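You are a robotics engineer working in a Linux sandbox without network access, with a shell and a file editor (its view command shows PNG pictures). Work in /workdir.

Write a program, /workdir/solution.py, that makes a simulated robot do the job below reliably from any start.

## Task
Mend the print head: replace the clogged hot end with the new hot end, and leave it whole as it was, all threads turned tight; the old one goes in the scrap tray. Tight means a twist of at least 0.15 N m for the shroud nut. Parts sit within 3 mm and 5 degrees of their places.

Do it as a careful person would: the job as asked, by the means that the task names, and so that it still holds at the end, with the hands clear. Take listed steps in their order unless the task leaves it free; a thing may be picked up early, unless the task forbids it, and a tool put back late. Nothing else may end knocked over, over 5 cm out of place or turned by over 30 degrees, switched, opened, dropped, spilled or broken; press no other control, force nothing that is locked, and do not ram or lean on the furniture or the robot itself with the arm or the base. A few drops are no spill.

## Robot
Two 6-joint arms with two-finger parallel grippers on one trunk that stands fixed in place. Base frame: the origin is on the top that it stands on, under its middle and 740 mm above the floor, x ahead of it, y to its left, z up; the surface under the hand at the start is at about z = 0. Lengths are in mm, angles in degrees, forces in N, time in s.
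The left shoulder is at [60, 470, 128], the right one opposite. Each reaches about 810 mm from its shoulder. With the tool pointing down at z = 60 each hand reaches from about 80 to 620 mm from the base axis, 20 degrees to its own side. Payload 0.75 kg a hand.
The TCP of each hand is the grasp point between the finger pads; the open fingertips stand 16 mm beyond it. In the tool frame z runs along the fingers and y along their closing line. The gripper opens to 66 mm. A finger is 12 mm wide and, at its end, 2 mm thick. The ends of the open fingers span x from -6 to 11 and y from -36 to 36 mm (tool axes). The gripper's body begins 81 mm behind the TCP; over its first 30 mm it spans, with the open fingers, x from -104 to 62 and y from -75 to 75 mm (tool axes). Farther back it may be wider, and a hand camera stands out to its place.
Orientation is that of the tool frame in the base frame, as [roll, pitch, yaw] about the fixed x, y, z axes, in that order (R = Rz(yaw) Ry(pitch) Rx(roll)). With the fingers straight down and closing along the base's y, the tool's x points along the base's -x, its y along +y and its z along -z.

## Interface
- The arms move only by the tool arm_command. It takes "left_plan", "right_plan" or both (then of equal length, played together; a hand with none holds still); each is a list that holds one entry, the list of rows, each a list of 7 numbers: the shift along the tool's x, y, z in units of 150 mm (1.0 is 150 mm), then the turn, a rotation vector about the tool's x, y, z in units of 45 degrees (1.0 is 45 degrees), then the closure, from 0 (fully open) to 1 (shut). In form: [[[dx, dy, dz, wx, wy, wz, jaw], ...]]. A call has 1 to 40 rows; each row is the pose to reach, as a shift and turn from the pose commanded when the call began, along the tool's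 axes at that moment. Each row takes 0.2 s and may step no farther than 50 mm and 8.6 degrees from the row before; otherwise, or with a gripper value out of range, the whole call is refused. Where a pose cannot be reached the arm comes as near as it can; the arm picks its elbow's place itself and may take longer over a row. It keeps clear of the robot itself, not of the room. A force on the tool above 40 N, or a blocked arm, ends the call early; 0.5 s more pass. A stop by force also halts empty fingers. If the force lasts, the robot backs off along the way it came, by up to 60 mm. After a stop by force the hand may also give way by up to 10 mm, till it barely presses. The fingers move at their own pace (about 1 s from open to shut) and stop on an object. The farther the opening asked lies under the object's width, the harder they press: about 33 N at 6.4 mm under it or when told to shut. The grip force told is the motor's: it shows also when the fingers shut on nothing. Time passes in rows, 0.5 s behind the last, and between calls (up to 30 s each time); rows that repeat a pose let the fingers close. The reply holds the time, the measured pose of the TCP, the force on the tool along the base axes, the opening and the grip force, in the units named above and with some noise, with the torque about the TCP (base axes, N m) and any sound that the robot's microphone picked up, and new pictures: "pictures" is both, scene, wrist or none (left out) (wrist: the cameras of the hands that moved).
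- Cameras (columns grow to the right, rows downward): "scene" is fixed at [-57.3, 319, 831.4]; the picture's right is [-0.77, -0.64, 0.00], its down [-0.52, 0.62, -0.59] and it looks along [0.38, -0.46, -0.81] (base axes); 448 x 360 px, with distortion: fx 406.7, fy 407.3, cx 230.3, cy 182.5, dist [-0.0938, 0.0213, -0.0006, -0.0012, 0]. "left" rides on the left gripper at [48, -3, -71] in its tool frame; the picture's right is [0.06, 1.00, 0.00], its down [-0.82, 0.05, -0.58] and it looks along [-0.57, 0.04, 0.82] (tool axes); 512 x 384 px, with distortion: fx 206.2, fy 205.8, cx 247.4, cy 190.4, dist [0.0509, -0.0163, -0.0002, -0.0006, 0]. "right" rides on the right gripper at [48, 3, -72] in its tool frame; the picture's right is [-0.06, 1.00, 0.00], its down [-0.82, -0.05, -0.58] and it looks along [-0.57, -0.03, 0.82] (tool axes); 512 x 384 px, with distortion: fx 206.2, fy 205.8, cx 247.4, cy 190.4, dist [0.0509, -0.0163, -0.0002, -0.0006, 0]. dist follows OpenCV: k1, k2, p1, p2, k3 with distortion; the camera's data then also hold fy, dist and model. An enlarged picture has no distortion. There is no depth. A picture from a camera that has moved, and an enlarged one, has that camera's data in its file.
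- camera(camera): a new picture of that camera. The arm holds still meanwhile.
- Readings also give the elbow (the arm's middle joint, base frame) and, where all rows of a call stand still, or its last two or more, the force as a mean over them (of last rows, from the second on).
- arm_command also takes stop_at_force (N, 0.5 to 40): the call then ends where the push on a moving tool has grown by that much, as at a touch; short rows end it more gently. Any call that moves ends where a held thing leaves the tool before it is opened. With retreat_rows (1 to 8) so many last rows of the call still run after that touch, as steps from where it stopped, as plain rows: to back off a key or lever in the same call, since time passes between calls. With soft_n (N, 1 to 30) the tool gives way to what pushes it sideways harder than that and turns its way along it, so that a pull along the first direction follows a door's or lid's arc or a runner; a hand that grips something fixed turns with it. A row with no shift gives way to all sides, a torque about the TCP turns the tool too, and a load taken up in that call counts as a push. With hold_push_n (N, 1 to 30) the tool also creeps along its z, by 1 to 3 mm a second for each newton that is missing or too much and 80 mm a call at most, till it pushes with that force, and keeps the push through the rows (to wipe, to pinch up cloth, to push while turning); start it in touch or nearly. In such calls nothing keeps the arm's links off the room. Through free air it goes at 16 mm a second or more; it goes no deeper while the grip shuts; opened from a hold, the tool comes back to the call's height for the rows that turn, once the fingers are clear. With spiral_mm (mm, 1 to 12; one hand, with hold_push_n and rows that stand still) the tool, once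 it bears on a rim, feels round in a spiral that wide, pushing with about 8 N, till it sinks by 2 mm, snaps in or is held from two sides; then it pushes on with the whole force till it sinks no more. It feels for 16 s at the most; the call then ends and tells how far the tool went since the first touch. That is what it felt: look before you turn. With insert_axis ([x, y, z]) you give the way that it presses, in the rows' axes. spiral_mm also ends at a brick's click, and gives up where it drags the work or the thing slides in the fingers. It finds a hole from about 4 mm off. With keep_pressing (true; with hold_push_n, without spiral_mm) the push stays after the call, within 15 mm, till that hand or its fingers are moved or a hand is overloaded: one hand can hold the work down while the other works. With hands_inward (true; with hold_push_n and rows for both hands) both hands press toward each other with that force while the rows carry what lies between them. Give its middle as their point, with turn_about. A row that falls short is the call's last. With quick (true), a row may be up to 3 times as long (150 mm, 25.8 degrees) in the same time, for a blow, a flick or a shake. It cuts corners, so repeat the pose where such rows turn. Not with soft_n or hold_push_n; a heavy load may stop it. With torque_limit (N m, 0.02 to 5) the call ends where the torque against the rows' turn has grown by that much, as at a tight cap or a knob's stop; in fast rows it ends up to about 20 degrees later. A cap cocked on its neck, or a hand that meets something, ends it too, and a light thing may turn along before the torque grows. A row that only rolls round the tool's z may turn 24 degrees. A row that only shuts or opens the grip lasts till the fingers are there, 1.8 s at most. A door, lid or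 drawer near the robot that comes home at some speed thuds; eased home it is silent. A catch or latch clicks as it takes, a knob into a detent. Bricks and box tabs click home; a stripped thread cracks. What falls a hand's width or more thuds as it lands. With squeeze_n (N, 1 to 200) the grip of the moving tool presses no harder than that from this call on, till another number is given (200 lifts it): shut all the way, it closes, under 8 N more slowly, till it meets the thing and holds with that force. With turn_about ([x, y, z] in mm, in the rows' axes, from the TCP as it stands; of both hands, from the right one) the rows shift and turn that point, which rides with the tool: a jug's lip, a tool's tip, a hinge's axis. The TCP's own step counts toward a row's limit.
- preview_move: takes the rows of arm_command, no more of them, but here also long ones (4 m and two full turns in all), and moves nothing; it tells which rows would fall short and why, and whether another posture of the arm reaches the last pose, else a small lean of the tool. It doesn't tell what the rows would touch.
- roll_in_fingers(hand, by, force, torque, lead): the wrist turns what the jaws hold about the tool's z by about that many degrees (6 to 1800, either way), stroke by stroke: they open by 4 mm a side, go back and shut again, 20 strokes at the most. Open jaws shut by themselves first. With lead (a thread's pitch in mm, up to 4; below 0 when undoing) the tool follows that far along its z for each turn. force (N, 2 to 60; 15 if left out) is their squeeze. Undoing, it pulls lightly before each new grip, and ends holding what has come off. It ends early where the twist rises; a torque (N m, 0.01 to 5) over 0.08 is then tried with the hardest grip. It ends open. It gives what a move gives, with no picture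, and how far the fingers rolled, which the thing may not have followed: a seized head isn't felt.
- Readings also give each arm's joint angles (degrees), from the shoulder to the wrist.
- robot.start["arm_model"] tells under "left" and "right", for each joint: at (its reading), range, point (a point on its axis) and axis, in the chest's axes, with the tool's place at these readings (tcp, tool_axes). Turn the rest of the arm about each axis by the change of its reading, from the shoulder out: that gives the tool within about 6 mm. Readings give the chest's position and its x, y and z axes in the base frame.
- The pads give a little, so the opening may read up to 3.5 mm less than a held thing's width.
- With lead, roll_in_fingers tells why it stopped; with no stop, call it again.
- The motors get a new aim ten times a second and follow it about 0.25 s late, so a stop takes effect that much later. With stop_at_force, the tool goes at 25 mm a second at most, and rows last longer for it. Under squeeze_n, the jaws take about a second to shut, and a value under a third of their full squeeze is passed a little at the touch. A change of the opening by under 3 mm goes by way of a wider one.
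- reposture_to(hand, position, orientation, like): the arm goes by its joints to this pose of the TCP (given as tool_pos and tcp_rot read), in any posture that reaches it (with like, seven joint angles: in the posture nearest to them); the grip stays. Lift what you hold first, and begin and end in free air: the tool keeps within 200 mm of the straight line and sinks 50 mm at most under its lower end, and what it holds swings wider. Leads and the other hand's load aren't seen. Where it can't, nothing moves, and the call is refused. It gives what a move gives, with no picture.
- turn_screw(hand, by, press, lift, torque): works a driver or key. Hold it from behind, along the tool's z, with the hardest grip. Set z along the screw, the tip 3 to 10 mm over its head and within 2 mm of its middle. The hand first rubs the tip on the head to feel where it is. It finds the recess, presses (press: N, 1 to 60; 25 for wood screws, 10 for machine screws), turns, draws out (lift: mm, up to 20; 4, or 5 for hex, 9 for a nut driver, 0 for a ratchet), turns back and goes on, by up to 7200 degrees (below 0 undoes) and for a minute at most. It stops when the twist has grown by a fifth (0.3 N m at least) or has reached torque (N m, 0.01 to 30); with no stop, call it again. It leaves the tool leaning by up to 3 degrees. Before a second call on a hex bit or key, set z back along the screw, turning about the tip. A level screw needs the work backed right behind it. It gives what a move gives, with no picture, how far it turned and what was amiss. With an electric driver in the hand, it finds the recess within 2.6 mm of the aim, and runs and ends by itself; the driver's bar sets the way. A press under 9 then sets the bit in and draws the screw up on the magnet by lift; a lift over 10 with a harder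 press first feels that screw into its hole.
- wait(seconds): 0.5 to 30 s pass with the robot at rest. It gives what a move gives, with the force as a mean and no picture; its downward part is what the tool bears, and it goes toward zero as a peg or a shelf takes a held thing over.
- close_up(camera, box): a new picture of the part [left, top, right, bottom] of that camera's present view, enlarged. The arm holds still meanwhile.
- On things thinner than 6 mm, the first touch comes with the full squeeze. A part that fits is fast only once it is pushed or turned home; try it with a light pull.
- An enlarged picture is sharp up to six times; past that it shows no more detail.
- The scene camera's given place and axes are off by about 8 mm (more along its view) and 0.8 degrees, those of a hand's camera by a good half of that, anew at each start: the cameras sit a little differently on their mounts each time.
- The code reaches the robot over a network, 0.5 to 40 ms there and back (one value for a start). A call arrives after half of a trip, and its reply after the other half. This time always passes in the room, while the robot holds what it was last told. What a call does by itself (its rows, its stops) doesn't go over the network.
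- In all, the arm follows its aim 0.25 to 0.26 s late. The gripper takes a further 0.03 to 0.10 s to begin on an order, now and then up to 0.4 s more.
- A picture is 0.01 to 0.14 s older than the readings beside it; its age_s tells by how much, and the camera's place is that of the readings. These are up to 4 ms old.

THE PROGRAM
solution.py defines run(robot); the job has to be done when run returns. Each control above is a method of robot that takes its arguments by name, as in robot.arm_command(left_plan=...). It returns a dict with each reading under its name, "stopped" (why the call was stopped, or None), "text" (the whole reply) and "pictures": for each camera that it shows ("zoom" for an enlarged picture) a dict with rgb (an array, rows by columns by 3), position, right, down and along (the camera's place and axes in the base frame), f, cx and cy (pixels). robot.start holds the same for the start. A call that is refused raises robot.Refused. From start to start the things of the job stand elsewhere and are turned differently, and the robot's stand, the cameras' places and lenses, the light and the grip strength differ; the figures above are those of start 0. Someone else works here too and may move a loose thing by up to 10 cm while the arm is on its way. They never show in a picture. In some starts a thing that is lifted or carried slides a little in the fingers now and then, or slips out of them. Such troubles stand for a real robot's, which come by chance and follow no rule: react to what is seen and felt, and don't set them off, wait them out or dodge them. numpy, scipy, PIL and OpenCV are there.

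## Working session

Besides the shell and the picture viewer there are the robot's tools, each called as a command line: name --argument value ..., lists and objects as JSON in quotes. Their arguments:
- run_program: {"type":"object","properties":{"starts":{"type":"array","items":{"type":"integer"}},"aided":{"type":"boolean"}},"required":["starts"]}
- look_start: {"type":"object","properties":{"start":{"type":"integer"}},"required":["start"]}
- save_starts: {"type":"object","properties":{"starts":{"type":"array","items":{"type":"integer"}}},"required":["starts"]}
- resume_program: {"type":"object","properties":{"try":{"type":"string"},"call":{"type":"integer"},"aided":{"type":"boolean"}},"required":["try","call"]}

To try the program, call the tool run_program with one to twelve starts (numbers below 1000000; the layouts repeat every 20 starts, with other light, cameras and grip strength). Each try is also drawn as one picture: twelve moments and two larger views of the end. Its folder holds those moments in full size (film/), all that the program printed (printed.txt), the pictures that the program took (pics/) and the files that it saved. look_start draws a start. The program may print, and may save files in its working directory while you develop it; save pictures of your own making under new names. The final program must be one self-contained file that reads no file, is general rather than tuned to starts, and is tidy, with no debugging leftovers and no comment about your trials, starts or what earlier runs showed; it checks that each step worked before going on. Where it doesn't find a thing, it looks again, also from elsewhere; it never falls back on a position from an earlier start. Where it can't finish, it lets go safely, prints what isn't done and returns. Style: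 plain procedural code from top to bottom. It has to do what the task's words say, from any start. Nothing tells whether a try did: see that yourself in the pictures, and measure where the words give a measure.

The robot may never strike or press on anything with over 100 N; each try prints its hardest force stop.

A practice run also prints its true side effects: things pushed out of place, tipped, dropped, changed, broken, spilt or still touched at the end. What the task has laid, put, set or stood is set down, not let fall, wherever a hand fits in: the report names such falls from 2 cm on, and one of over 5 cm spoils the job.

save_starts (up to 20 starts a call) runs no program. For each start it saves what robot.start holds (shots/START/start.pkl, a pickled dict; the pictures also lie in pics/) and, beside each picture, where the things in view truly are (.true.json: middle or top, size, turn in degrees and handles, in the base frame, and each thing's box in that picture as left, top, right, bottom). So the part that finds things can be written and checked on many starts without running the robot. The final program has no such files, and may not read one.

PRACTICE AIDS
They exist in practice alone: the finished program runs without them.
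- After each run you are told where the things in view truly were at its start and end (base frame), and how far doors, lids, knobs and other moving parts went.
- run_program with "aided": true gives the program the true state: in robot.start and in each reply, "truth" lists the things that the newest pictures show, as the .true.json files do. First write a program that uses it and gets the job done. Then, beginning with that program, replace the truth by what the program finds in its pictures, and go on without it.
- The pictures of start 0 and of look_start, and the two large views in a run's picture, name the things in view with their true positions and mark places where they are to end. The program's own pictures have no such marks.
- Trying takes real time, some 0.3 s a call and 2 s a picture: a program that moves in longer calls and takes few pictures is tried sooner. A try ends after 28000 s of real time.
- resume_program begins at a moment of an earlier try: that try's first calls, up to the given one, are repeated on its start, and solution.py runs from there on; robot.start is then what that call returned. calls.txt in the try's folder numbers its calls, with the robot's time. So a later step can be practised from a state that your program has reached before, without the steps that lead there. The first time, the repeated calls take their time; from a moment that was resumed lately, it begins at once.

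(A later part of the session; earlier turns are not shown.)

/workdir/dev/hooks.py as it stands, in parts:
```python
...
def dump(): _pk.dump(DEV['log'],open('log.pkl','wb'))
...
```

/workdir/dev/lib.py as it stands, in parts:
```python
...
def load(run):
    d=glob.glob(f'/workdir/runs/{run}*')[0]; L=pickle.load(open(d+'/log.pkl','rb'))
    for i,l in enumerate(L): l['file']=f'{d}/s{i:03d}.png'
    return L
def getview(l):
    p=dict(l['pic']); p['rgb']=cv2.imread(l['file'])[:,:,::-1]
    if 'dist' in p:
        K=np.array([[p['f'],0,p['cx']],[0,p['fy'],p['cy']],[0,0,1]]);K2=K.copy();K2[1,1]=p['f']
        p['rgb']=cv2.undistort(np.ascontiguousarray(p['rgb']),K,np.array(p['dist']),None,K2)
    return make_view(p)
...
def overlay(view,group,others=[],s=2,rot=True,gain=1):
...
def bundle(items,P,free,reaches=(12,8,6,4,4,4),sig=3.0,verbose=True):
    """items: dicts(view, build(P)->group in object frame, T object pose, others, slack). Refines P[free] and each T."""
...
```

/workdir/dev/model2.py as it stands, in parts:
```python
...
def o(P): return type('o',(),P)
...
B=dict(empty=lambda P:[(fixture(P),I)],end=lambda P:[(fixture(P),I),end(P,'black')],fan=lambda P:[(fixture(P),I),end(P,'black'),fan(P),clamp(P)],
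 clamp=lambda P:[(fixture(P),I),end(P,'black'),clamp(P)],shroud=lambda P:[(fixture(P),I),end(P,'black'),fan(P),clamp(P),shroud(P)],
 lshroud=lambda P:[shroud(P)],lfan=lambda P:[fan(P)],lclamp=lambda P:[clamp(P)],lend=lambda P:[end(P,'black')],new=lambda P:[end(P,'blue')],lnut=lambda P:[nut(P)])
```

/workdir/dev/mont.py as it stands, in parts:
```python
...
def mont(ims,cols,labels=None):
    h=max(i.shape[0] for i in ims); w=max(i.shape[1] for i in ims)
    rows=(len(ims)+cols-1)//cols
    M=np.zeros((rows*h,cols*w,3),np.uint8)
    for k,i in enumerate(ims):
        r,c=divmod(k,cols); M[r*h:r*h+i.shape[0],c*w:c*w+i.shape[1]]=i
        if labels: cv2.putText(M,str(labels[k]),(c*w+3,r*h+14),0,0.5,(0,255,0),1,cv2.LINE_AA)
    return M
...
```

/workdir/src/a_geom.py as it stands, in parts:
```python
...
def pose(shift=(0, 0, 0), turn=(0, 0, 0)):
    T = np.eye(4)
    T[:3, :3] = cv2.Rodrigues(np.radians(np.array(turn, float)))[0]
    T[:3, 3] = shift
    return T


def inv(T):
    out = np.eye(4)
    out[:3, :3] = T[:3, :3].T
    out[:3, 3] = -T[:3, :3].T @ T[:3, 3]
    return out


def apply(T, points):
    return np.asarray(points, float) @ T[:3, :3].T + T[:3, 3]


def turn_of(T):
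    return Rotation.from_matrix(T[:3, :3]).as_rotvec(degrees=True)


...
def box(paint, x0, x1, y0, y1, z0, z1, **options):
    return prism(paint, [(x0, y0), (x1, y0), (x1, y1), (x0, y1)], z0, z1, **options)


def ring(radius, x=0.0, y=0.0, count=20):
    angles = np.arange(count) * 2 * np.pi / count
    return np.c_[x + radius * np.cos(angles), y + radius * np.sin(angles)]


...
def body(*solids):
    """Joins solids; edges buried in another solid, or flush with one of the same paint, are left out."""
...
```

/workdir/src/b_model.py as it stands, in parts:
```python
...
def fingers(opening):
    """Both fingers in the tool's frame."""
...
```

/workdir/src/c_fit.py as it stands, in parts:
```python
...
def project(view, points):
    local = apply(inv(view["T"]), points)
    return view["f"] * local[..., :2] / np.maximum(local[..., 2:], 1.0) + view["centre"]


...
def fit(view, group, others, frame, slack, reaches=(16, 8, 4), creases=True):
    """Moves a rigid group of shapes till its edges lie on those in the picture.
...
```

View /workdir/dev/m1.png

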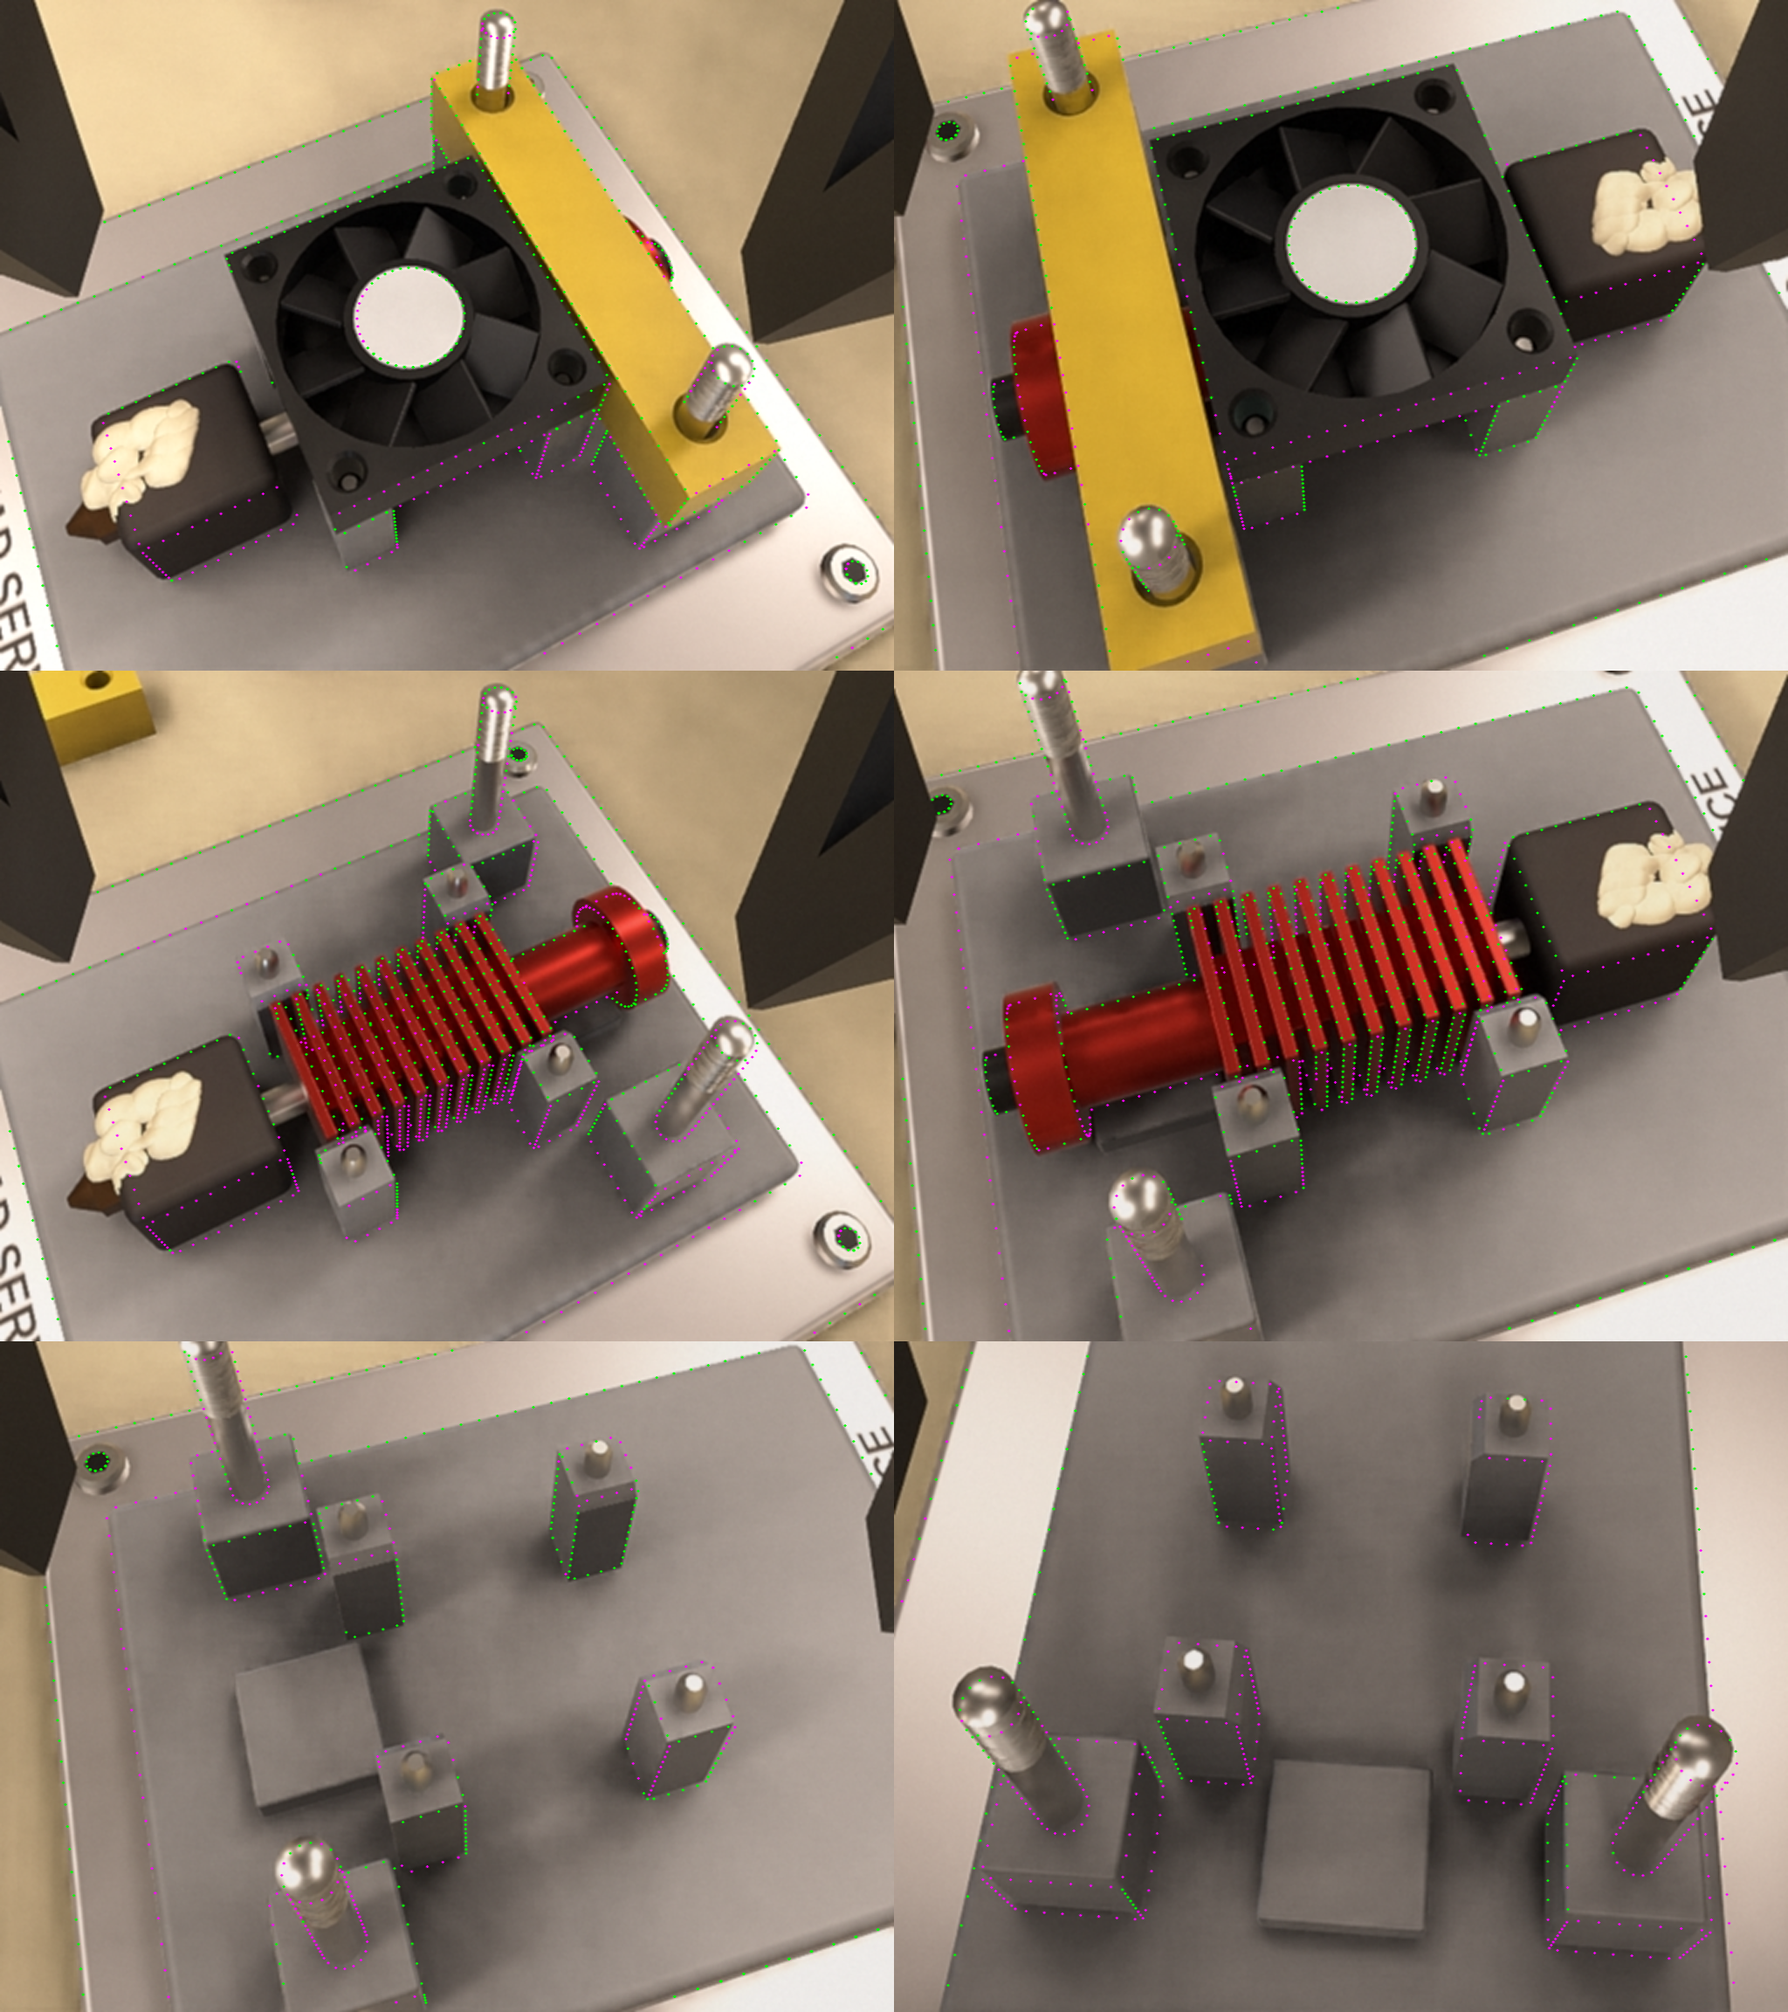

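```bash
cd /workdir && cat > dev/t11.py <<'E'
from model2 import *
H=pose((307,60,0))
items=[]
for run in('012_start0','012_start31'):
    L=load(run)
    for i,l in enumerate(L):
        k={'first':None,'stage fan':'fan','hover fan':'fan','hover clamp':'clamp','stage clogged hot end':'end','hover clogged hot end':'end','stage empty':'empty','hover shroud':'shroud'}.get(l['tag'])
        k2={'laid shroud':('lshroud','shroud',(-24.5,0,46.5)),'laid fan':('lfan','fan',(-28,0,46)),'laid clamp':('lclamp','clamp',(0,0,43)),'laid clogged hot end':('lend','clogged',(-32,0,29)),'new':('new','new hot',(-32,0,29))}.get(l['tag'])
        if k or k2:
            v=getview(l);v['T']=l['T'];v['fingers']=[(fingers(l['state']['left_opening']),inv(l['mount']))]
        if k: items.append(dict(view=v,build=B[k],T=H.copy(),slack=[1,1,1,1,1,1],id=(run,i)))
        if k2:
            t=[t for t in l['truth'] if k2[1] in t['name'] and 'centre' in t and not(k2[1]=='fan' and 'shroud' in t['name'])][0]
            T=pose(t['centre'],(0,0,t['yaw']+90))@pose(-np.array(k2[2]))
            g=[(s,T@X) for s,X in B[k2[0]](P)]
            s,share,sd=fit(v,g,[],T@pose(k2[2]),[4,4,4,2,2,2],(44,24,10,5))
            print(run,i,k2[0],round(share,2),(inv(T)@s@T@pose(k2[2]))[:3,3]-k2[2],turn_of(s))
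            items.append(dict(view=v,build=B[k2[0]],T=s@T,slack=[3,3,3,2,2,2],id=(run,i)))
fixed='y1 y2 ur ua uz1 uz0 ub ho cy cx fa fw az st cz1'.split()
free=[k for k in P if k not in fixed]
P2=bundle(items,P,free,reaches=(8,6,4,4),sig=1.0)
pickle.dump(P2,open('dev/P2.pkl','wb'))
for it in items:
    if it['slack'][0]==1: d=inv(H)@it['T']@pose((-30,0,40));print(it['id'],d[:3,3]-(-30,0,40),turn_of(d))
sel=[it for it in items if it['id'][0]=='012_start31' and it['id'][1] in(15,16,27,33,45,54)]
cv2.imwrite('dev/m1.png',mont([overlay(it['view'],[(s,it['T']@T) for s,T in it['build'](P2)]) for it in sel],2))
E
time python dev/t11.py
```

```text
012_start0 14 lshroud 0.8 [ 1.73  2.37 -1.5 ] [-0.89  0.35  0.12]
012_start0 15 lshroud 0.62 [ 2.21 -1.86 -0.44] [2.29 2.06 0.17]
012_start0 16 lshroud 0.81 [ 4.9   2.31 -4.91] [-0.86 -3.78 -0.54]
012_start0 26 lfan 0.95 [ 1.66  0.86 -0.88] [-0.33  0.39 -0.  ]
012_start0 27 lfan 0.89 [ 1.74  0.76 -1.04] [-1.01 -0.23 -0.02]
012_start0 28 lfan 0.93 [ 2.1   1.22 -1.08] [-0.12 -1.19 -0.02]
012_start0 32 lclamp 0.94 [ 0.   -0.09 -1.28] [ 0.24 -0.69 -0.  ]
012_start0 33 lclamp 1.0 [ 0.46  1.52 -0.04] [-0.53  0.41 -0.19]
012_start0 34 lclamp 0.97 [-0.05  1.81 -0.21] [ 0.17 -0.06 -0.08]
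012_start0 44 lend 0.92 [1.33 0.12 1.6 ] [ 0.66  1.14 -0.28]
012_start0 45 lend 0.78 [1.92 0.54 2.52] [-1.11  0.01 -0.62]
012_start0 46 lend 0.78 [1.72 0.52 2.34] [-0.39 -1.26 -0.05]
012_start0 54 new 0.52 [-0.88 -1.21  0.8 ] [-0.79  0.93  0.68]
012_start0 55 new 0.84 [ 2.36 -0.24  0.68] [-0.15 -1.17  0.72]
012_start0 56 new 0.79 [ 1.15 -0.77  2.16] [ 0.33 -2.59  0.5 ]
012_start31 14 lshroud 0.8 [-0.22 -1.61  0.37] [-0.37  0.19  0.2 ]
012_start31 15 lshroud 0.69 [-0.25 -1.29  2.12] [-0.94  2.67  0.  ]
012_start31 16 lshroud 0.79 [ 2.79 -2.34 -3.56] [-1.11 -3.97 -0.81]
012_start31 26 lfan 0.94 [ 0.45 -0.52  1.11] [ 0.03  0.47 -0.07]
012_start31 27 lfan 0.92 [ 0.43 -0.7   0.93] [-0.41  0.2  -0.15]
012_start31 28 lfan 0.93 [ 0.83 -0.62  0.96] [ 0.11 -0.61 -0.14]
012_start31 32 lclamp 0.95 [ 2.52 -1.39 -0.75] [ 0.93 -1.11 -0.12]
012_start31 33 lclamp 1.0 [2.47 0.32 0.63] [-0.31  0.51 -0.2 ]
012_start31 34 lclamp 0.99 [2.65 0.1  0.34] [ 0.12  0.28 -0.11]
012_start31 44 lend 0.92 [-0.17 -4.15  2.33] [ 0.84  0.87 -0.35]
012_start31 45 lend 0.79 [-0.05 -3.59  3.  ] [-0.41  0.28 -0.7 ]
012_start31 46 lend 0.82 [-1.25 -3.76  3.41] [-0.84 -0.48 -0.21]
012_start31 54 new 0.69 [0.98 1.32 1.55] [0.35 0.98 0.63]
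012_start31 55 new 0.81 [1.23 0.72 0.52] [-1.3  -1.13  0.24]
012_start31 56 new 0.81 [1.01 1.89 2.13] [-0.01 -1.96  0.51]
px0=-103.25, px1=33.38, py=61.32, pz=9.18, sx0=-93.30, sx1=23.09, sy=53.13, sz=12.79, sr=1.75, ux0=-90.37, ux1=22.17, uy=42.28, uz=15.97, bx=6.92, by=6.81, bz=34.87, sr2=2.38, stz=68.14, qx0=-44.16, qx1=-12.06, qy=15.72, qw=4.18, qz=40.48, f0=-46.16, fp=3.45, ft=1.55, fz0=18.15, fz1=39.93, nr=5.72, fl0=8.01, fl1=14.03, flr=9.80, e1=18.00, er=3.80, k0=-73.65, k1=-52.62, kw=9.55, kh=10.53, fz=50.81, fzb=40.81, hr=7.69, hz=50.50, fc=-28.12, cz0=35.18, hx0=-56.58, hx1=8.93, hbx=-8.07, hy=26.32, hby=37.31, hz1=54.36, hbz=54.21, hbz0=50.73, hz0=40.50, hfz=41.37, gx0=-46.15, gx1=-41.79, gp=6.84, gw=2.67, gy=17.29, gz=50.87
sd [0.07 0.04 0.04 0.09 0.08 0.04 0.04 0.09 0.02 0.06 0.06 0.03 0.08 0.03 0.02 0.09 0.02 0.1  0.03 0.03 0.02 0.01 0.08 0.03 0.   0.01 0.15 0.05 0.02 0.03 0.03 0.02 0.04 0.05 0.04 0.04 0.02 0.06 0.06 0.15 0.01 1.   0.03
 0.12 0.32 0.08 0.12 0.13 0.13 0.37 0.37 0.4  0.49 0.75 0.23 0.21 0.03 0.04 0.07 0.38]
share [0.86 0.9  0.71 0.95 0.9  0.86 0.91 0.88 0.85 0.82 0.9  0.95 0.91 0.94 0.87 0.91 1.   0.97 0.87 0.83 0.87 0.86 0.88 0.79 0.87 0.95 0.84 0.88 0.88 0.79 0.87 0.77 0.84 0.67 0.62 0.97 0.87 0.9  0.93 0.84 0.94 0.92 0.9
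 0.92 0.91 0.89 0.88 0.92 0.94 0.93 0.94 0.9  0.92 1.   0.99 0.9  0.86 0.89 0.88 0.9  0.83 0.88 0.95 0.85 0.91 0.88 0.83 0.88 0.79 0.86 0.7  0.76 0.89 0.9 ]
rms [0.59 0.68 0.79 0.39 0.52 0.53 0.46 0.58 0.52 0.49 0.55 0.18 0.12 0.2  0.51 0.38 0.08 0.14 0.5  0.48 0.51 0.59 0.49 0.54 0.44 0.39 0.51 0.6  0.41 0.54 0.51 0.51 0.48 0.66 0.5  0.59 0.48 0.57 0.63 0.69 0.45 0.4  0.46
 0.39 0.5  0.53 0.51 0.52 0.26 0.21 0.23 0.47 0.37 0.06 0.12 0.44 0.48 0.49 0.56 0.47 0.51 0.46 0.39 0.48 0.5  0.4  0.56 0.53 0.55 0.53 0.7  0.54 0.46 0.44]
('012_start0', 11) [-0.04 -0.01  0.04] [-0.01 -0.02 -0.01]
('012_start0', 17) [ 0.1   0.16 -0.05] [ 0.11 -0.12 -0.06]
('012_start0', 18) [ 0.05  0.33 -0.17] [ 0.26 -0.08 -0.04]
('012_start0', 19) [ 0.17 -0.06 -0.13] [-0.05 -0.08  0.06]
('012_start0', 20) [ 0.46 -0.19 -0.18] [-0.06 -0.14  0.05]
('012_start0', 21) [ 0.09 -0.12 -0.03] [-0.12  0.03  0.01]
('012_start0', 22) [ 0.16 -0.15  0.13] [-0.19  0.12 -0.09]
('012_start0', 23) [0.06 0.01 0.08] [-0.03  0.05 -0.02]
('012_start0', 29) [ 0.09 -0.2  -0.08] [ 0.06  0.07 -0.04]
('012_start0', 35) [ 0.12  0.49 -0.08] [-0.19 -0.1  -0.06]
('012_start0', 36) [ 0.1   0.66 -0.35] [-0.   -0.15 -0.08]
('012_start0', 37) [ 0.14 -0.2  -0.02] [ 0.12 -0.16  0.08]
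('012_start0', 38) [ 0.06 -0.24 -0.09] [ 0.11 -0.15  0.11]
('012_start0', 39) [ 0.11 -0.37 -0.11] [0.1  0.05 0.03]
('012_start0', 40) [ 0.19 -0.43 -0.12] [ 0.07  0.12 -0.14]
('012_start0', 41) [ 0.1  -0.29  0.06] [ 0.33  0.1  -0.01]
('012_start0', 47) [ 0.2  -0.17 -0.01] [ 0.08 -0.08  0.03]
('012_start0', 48) [ 0.32 -0.21 -0.2 ] [ 0.03 -0.12  0.05]
('012_start0', 49) [ 0.15 -0.3  -0.06] [0.04 0.08 0.04]
('012_start0', 50) [ 0.28 -0.32  0.01] [ 0.02  0.19 -0.1 ]
('012_start0', 51) [-0.05 -0.04  0.12] [ 0.03 -0.06 -0.02]
('012_start0', 52) [-0.65 -0.36 -0.19] [ 0.08 -0.22 -0.16]
('012_start31', 11) [-0.02 -0.01  0.08] [ 0.01 -0.03 -0.01]
('012_start31', 17) [0.07 0.08 0.03] [ 0.11 -0.15 -0.04]
('012_start31', 18) [-0.27  0.78  0.13] [ 0.36 -0.   -0.04]
('012_start31', 19) [ 0.15 -0.05 -0.1 ] [-0.06 -0.12  0.06]
('012_start31', 20) [ 0.24 -0.03 -0.14] [-0.07 -0.11  0.1 ]
('012_start31', 21) [ 0.22 -0.17 -0.12] [-0.13  0.17  0.01]
('012_start31', 22) [ 0.33 -0.16  0.11] [-0.13  0.34 -0.18]
('012_start31', 23) [0.09 0.01 0.08] [-0.02  0.06 -0.01]
('012_start31', 29) [ 0.22 -0.13 -0.08] [-0.06  0.2  -0.03]
('012_start31', 35) [0.23 0.34 0.08] [-0.18  0.03 -0.02]
('012_start31', 36) [0.17 0.46 0.08] [-0.08  0.07 -0.02]
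('012_start31', 37) [ 0.21 -0.16  0.07] [ 0.1  -0.08  0.06]
('012_start31', 38) [ 0.12 -0.36  0.02] [ 0.02 -0.    0.06]
('012_start31', 39) [ 0.17 -0.41 -0.12] [0.09 0.11 0.02]
('012_start31', 40) [ 0.27 -0.47  0.  ] [ 0.13  0.18 -0.12]
('012_start31', 41) [ 0.19 -0.26  0.11] [ 0.31  0.18 -0.03]
('012_start31', 47) [ 0.3  -0.14  0.06] [0.07 0.02 0.01]
('012_start31', 48) [ 0.41  0.03 -0.27] [ 0.06 -0.04  0.04]
('012_start31', 49) [ 0.19 -0.39 -0.14] [0.06 0.12 0.05]
('012_start31', 50) [ 0.28 -0.37  0.02] [ 0.1   0.27 -0.1 ]
('012_start31', 51) [ 0.01 -0.04  0.12] [ 0.04 -0.   -0.01]
('012_start31', 52) [-0.06 -0.12 -0.04] [ 0.22 -0.33 -0.1 ]
real	2m14.737s
user	2m18.272s
sys	0m0.317s
```

View /workdir/dev/m1.png

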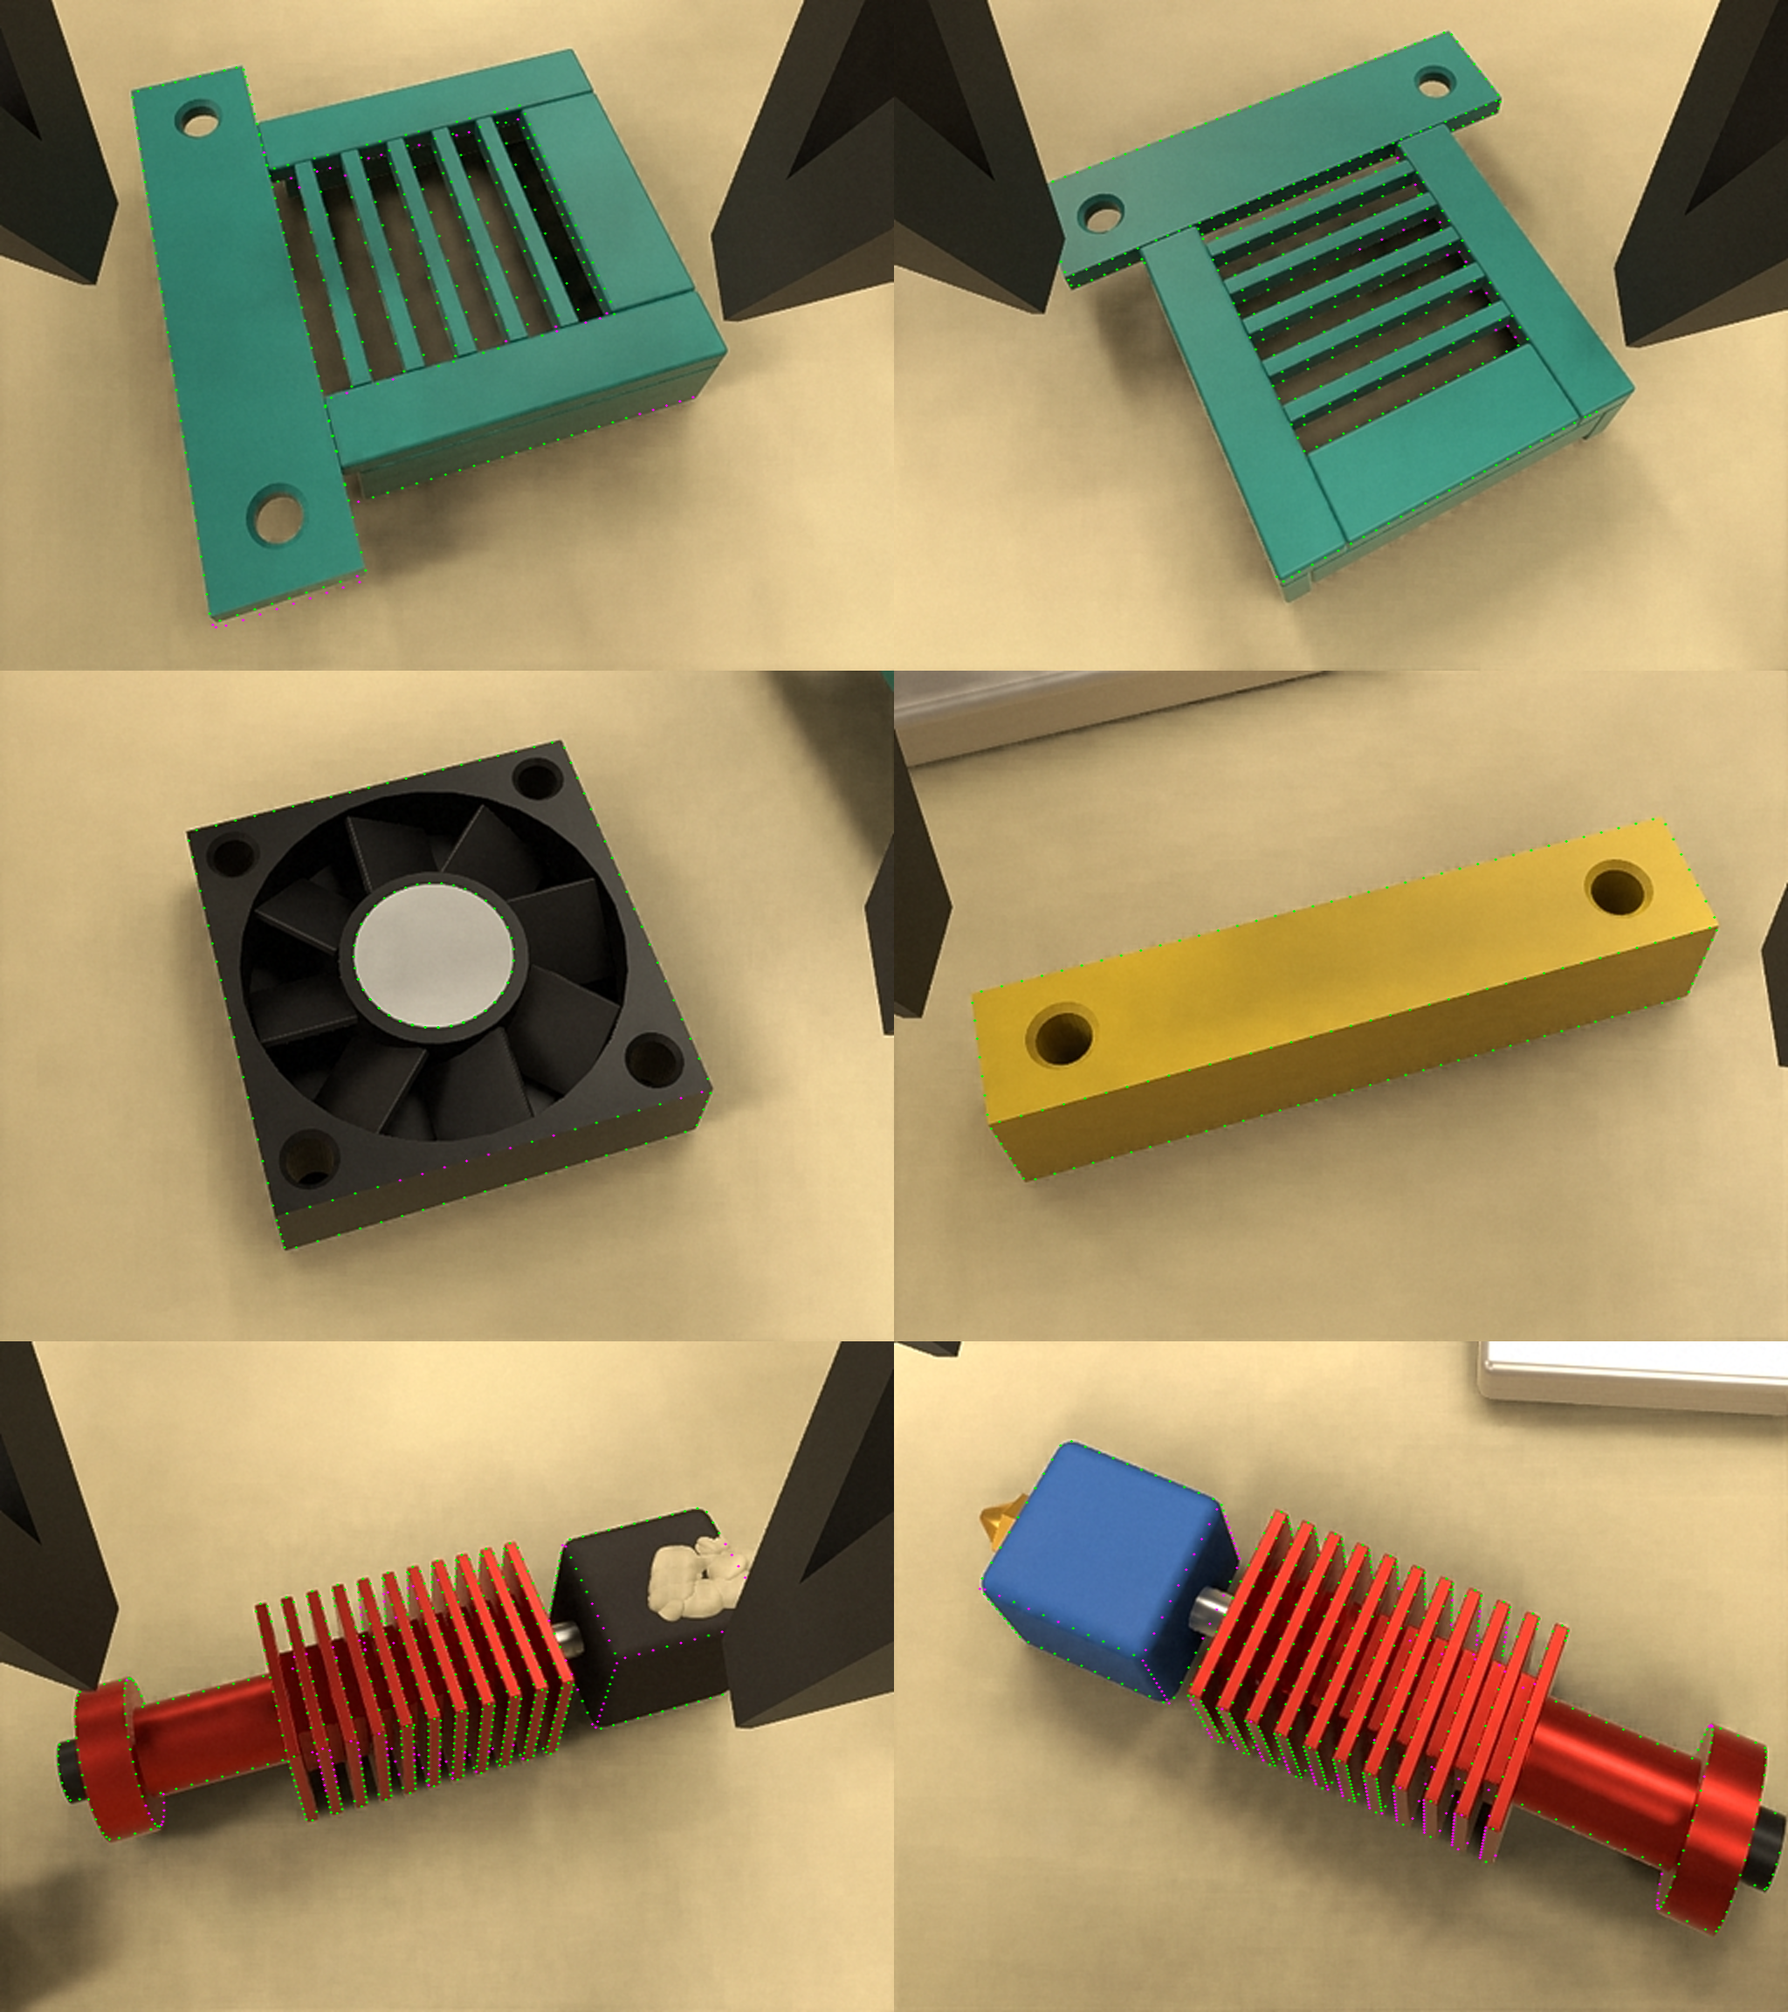

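```bash
cd /workdir && python - <<'E'
import json,glob
for f in sorted(glob.glob('shots/0/pics/*scene*.true.json')):
    for t in json.load(open(f)) if isinstance(json.load(open(f)),list) else json.load(open(f))['things']: print(t)
E
cat > dev/t12.py <<'E'
from model2 import *
P=dict(hx0=-57,hx1=9,hbx=-8,hy=26,hby=37,hz1=55,hbz=55,hbz0=51,hz0=38,hfz=42,gx0=-45.6,gx1=-41.6,gp=6.8,gw=2.8,gy=17,gz=52,sx1=-9,sy=26,sx0=-57,wx=-57,wy=23,ho=3.6,hi=2.9,hh=54.2,hl=51.8)
def shroud(P):
    p=o(P)
    s=[box('teal',p.hx0+.001,p.gx0,-p.hy+1,p.hy-1,p.gz+.001,p.hz1-.001),box('teal',p.wx,p.wx+2.4,-p.wy,p.wy,p.hfz,p.hz1-1),box('teal',p.hbx,p.hx1,-p.hby,p.hby,p.hbz0,p.hbz)]
    for k in(-1,1):
        s+=[box('teal',p.sx0,p.sx1,k*p.sy,k*(p.sy-2.4),p.hz0,p.hz1-1),box('teal',p.hx0,p.hbx+.5,k*p.hy,k*p.gy,p.gz,p.hz1)]
    s+=[box('teal',p.gx1+k*p.gp,p.gx1+k*p.gp+p.gw,-p.gy-.5,p.gy+.5,p.gz,p.hz1-.01,spacing=4) for k in range(5)]
    return [(body(*s),I)]
items=[]
for run in('012_start0','012_start31'):
    L=load(run)
    for i in (12,13,14,15,16):
        l=L[i];v=getview(l);v['T']=l['T'];v['fingers']=[(fingers(l['state']['left_opening']),inv(l['mount']))]
        t=[t for t in l['truth'] if t['name'].endswith('shroud') and 'centre' in t][0];c=(-24,0,46.5)
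        T=pose(t['centre'],(0,0,t['yaw']+90))@pose(-np.array(c))
        best=max([(fit(v,[(s,T@pose((dx,0,dz))) for s,X in shroud(P)],[],T@pose(c),[2,2,2,.5,.5,1],(24,10,5)),dx,dz) for dx in(-2,2) for dz in(-2,2)],key=lambda r:r[0][1])
        T2=best[0][0]@T@pose((best[1],0,best[2]));print(run,i,best[0][1],(inv(T)@T2@pose(c))[:3,3]-c,turn_of(inv(T)@T2))
        items.append(dict(view=v,build=shroud,T=T2,T0=T,slack=[3,3,3,.7,.7,2],id=(run,i)))
P2=bundle(items,P,[k for k in P if k not in('hby','hbz','hx1','ho','hi','hh','hl')],reaches=(12,10,8,6,4,4),sig=2.0)
for it in items: print((inv(it['T0'])@it['T']@pose(c))[:3,3]-c,turn_of(inv(it['T0'])@it['T']))
sel=[items[k] for k in(1,2,3,4)]
ims=[]
for it in sel:
    im=overlay(it['view'],[(s,it['T']@T) for s,T in it['build'](P2)],rot=False)
    for y in(29,-29):
        for q in project(it['view'],apply(it['T'],np.c_[ring(3.6,0,y),np.full(20,55)])): cv2.circle(im,tuple(np.round(q*2+.5).astype(int)),1,(0,0,255),-1)
    ims.append(cv2.rotate(im,cv2.ROTATE_180))
cv2.imwrite('dev/m1.png',mont(ims,2))
E
time python dev/t12.py
```

```text
{'name': 'new hot end', 'centre': [399.0, -24.0, 11.0], 'size': [22.0, 100.0, 22.0], 'yaw': 178.0, 'tilt': 0, 'foot_top_z': [0.0, 22.0], 'box': [153, 182, 185, 213]}
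{'name': 'neck clamp', 'centre': [307.0, 60.0, 43.0], 'size': [74.0, 14.0, 16.0], 'yaw': -90.0, 'tilt': 0, 'foot_top_z': [35.0, 51.0], 'box': [155, 225, 184, 251]}
{'name': 'cooling fan', 'centre': [279.0, 60.0, 46.0], 'size': [40.0, 40.0, 10.0], 'yaw': -90.0, 'tilt': 0, 'foot_top_z': [41.0, 51.0], 'box': [167, 231, 190, 251]}
{'name': 'fan shroud', 'centre': [282.0, 60.0, 46.0], 'size': [74.0, 67.0, 17.0], 'yaw': -90.0, 'tilt': 0, 'foot_top_z': [38.0, 55.0], 'box': [154, 224, 198, 260]}
{'name': 'shroud nut', 'centre': [307.0, 89.0, 62.0], 'size': [22.0, 22.0, 14.0], 'yaw': -90.0, 'tilt': 0, 'foot_top_z': [55.0, 69.0], 'box': [154, 235, 164, 246]}
{'name': 'shroud nut', 'centre': [307.0, 31.0, 62.0], 'size': [22.0, 22.0, 14.0], 'yaw': -90.0, 'tilt': 0, 'foot_top_z': [55.0, 69.0], 'box': [173, 217, 183, 227]}
{'name': 'clogged hot end', 'centre': [275.0, 60.0, 29.0], 'size': [22.0, 100.0, 22.0], 'yaw': -90.0, 'tilt': 0, 'foot_top_z': [18.0, 40.0], 'box': [185, 248, 198, 263]}
{'name': 'scrap', 'top': [252.0, -220.0, 4.0], 'size': [104.0, 144.0], 'yaw': -117.0}
{'name': 'scrap tray', 'centre': [252.0, -220.0, 12.0], 'size': [110.0, 150.0, 24.0], 'yaw': -117.0, 'tilt': 0, 'foot_top_z': [0.0, 24.0], 'box': [234, 151, 298, 211]}
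{'name': 'leaflet', 'centre': [566.0, 5.0, 133.0], 'size': [420.0, 193.0, 265.0], 'yaw': -94.0, 'tilt': 0, 'foot_top_z': [0.0, 265.0], 'box': [-3, 40, 200, 231]}
012_start0 12 0.9662703063903038 [0.63 0.55 0.03] [-0.02  0.03  0.05]
012_start0 13 0.9608001712081186 [0.64 0.56 0.09] [-0.09 -0.01  0.07]
012_start0 14 0.9102186632240276 [ 2.2   2.3  -1.38] [-0.16  0.66 -0.  ]
012_start0 15 0.7981706719921149 [ 2.78  2.59 -0.49] [ 0.65  0.47 -0.11]
012_start0 16 0.809248737358699 [ 3.47  2.65 -1.54] [ 0.29 -1.01  0.1 ]
012_start31 12 0.9739000224458207 [ 0.56 -0.22  0.37] [ 0.26 -0.24 -0.03]
012_start31 13 0.9744605844523462 [ 0.57 -0.22  0.43] [ 0.25 -0.28 -0.04]
012_start31 14 0.9311572661488846 [ 0.25 -1.69  0.49] [0.05 0.59 0.16]
012_start31 15 0.7995586453774131 [ 0.36 -1.37  1.73] [1.03 0.44 0.09]
012_start31 16 0.8152399824829344 [ 0.68 -1.54  0.87] [ 0.42 -0.7   0.09]
hx0=-58.04, hbx=-7.97, hy=26.01, hz1=54.64, hbz0=51.23, hz0=38.46, hfz=42.00, gx0=-46.31, gx1=-41.81, gp=6.85, gw=2.60, gy=17.34, gz=51.42, sx1=-10.20, sy=26.23, sx0=-57.42, wx=-57.00, wy=23.00
sd [0.11 0.03 0.04 0.09 0.13 0.37 2.   0.09 0.08 0.02 0.03 0.03 0.1  0.25 0.04 0.19 2.   2.  ]
share [0.94 0.93 0.92 0.84 0.91 0.95 0.94 0.95 0.85 0.9 ]
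rms [0.4  0.44 0.62 0.61 0.43 0.4  0.44 0.6  0.6  0.45]
[0.7  0.56 0.01] [-0.08 -0.34  0.06]
[0.71 0.56 0.07] [-0.08 -0.37  0.07]
[ 2.36  2.28 -1.49] [-0.23 -0.25  0.01]
[ 2.94  1.97 -1.33] [ 0.62 -0.23 -0.09]
[ 3.87  2.46 -1.9 ] [ 0.03 -0.2  -0.02]
[ 0.64 -0.22  0.36] [ 0.38 -0.66 -0.08]
[ 0.65 -0.23  0.43] [ 0.41 -0.69 -0.08]
[ 0.39 -1.72  0.37] [ 0.06 -0.32  0.17]
[ 0.52 -2.02  0.83] [ 1.03 -0.14  0.06]
[ 1.29 -1.92  0.19] [ 0.31 -0.13  0.07]
real	0m6.424s
user	0m6.294s
sys	0m0.176s
```

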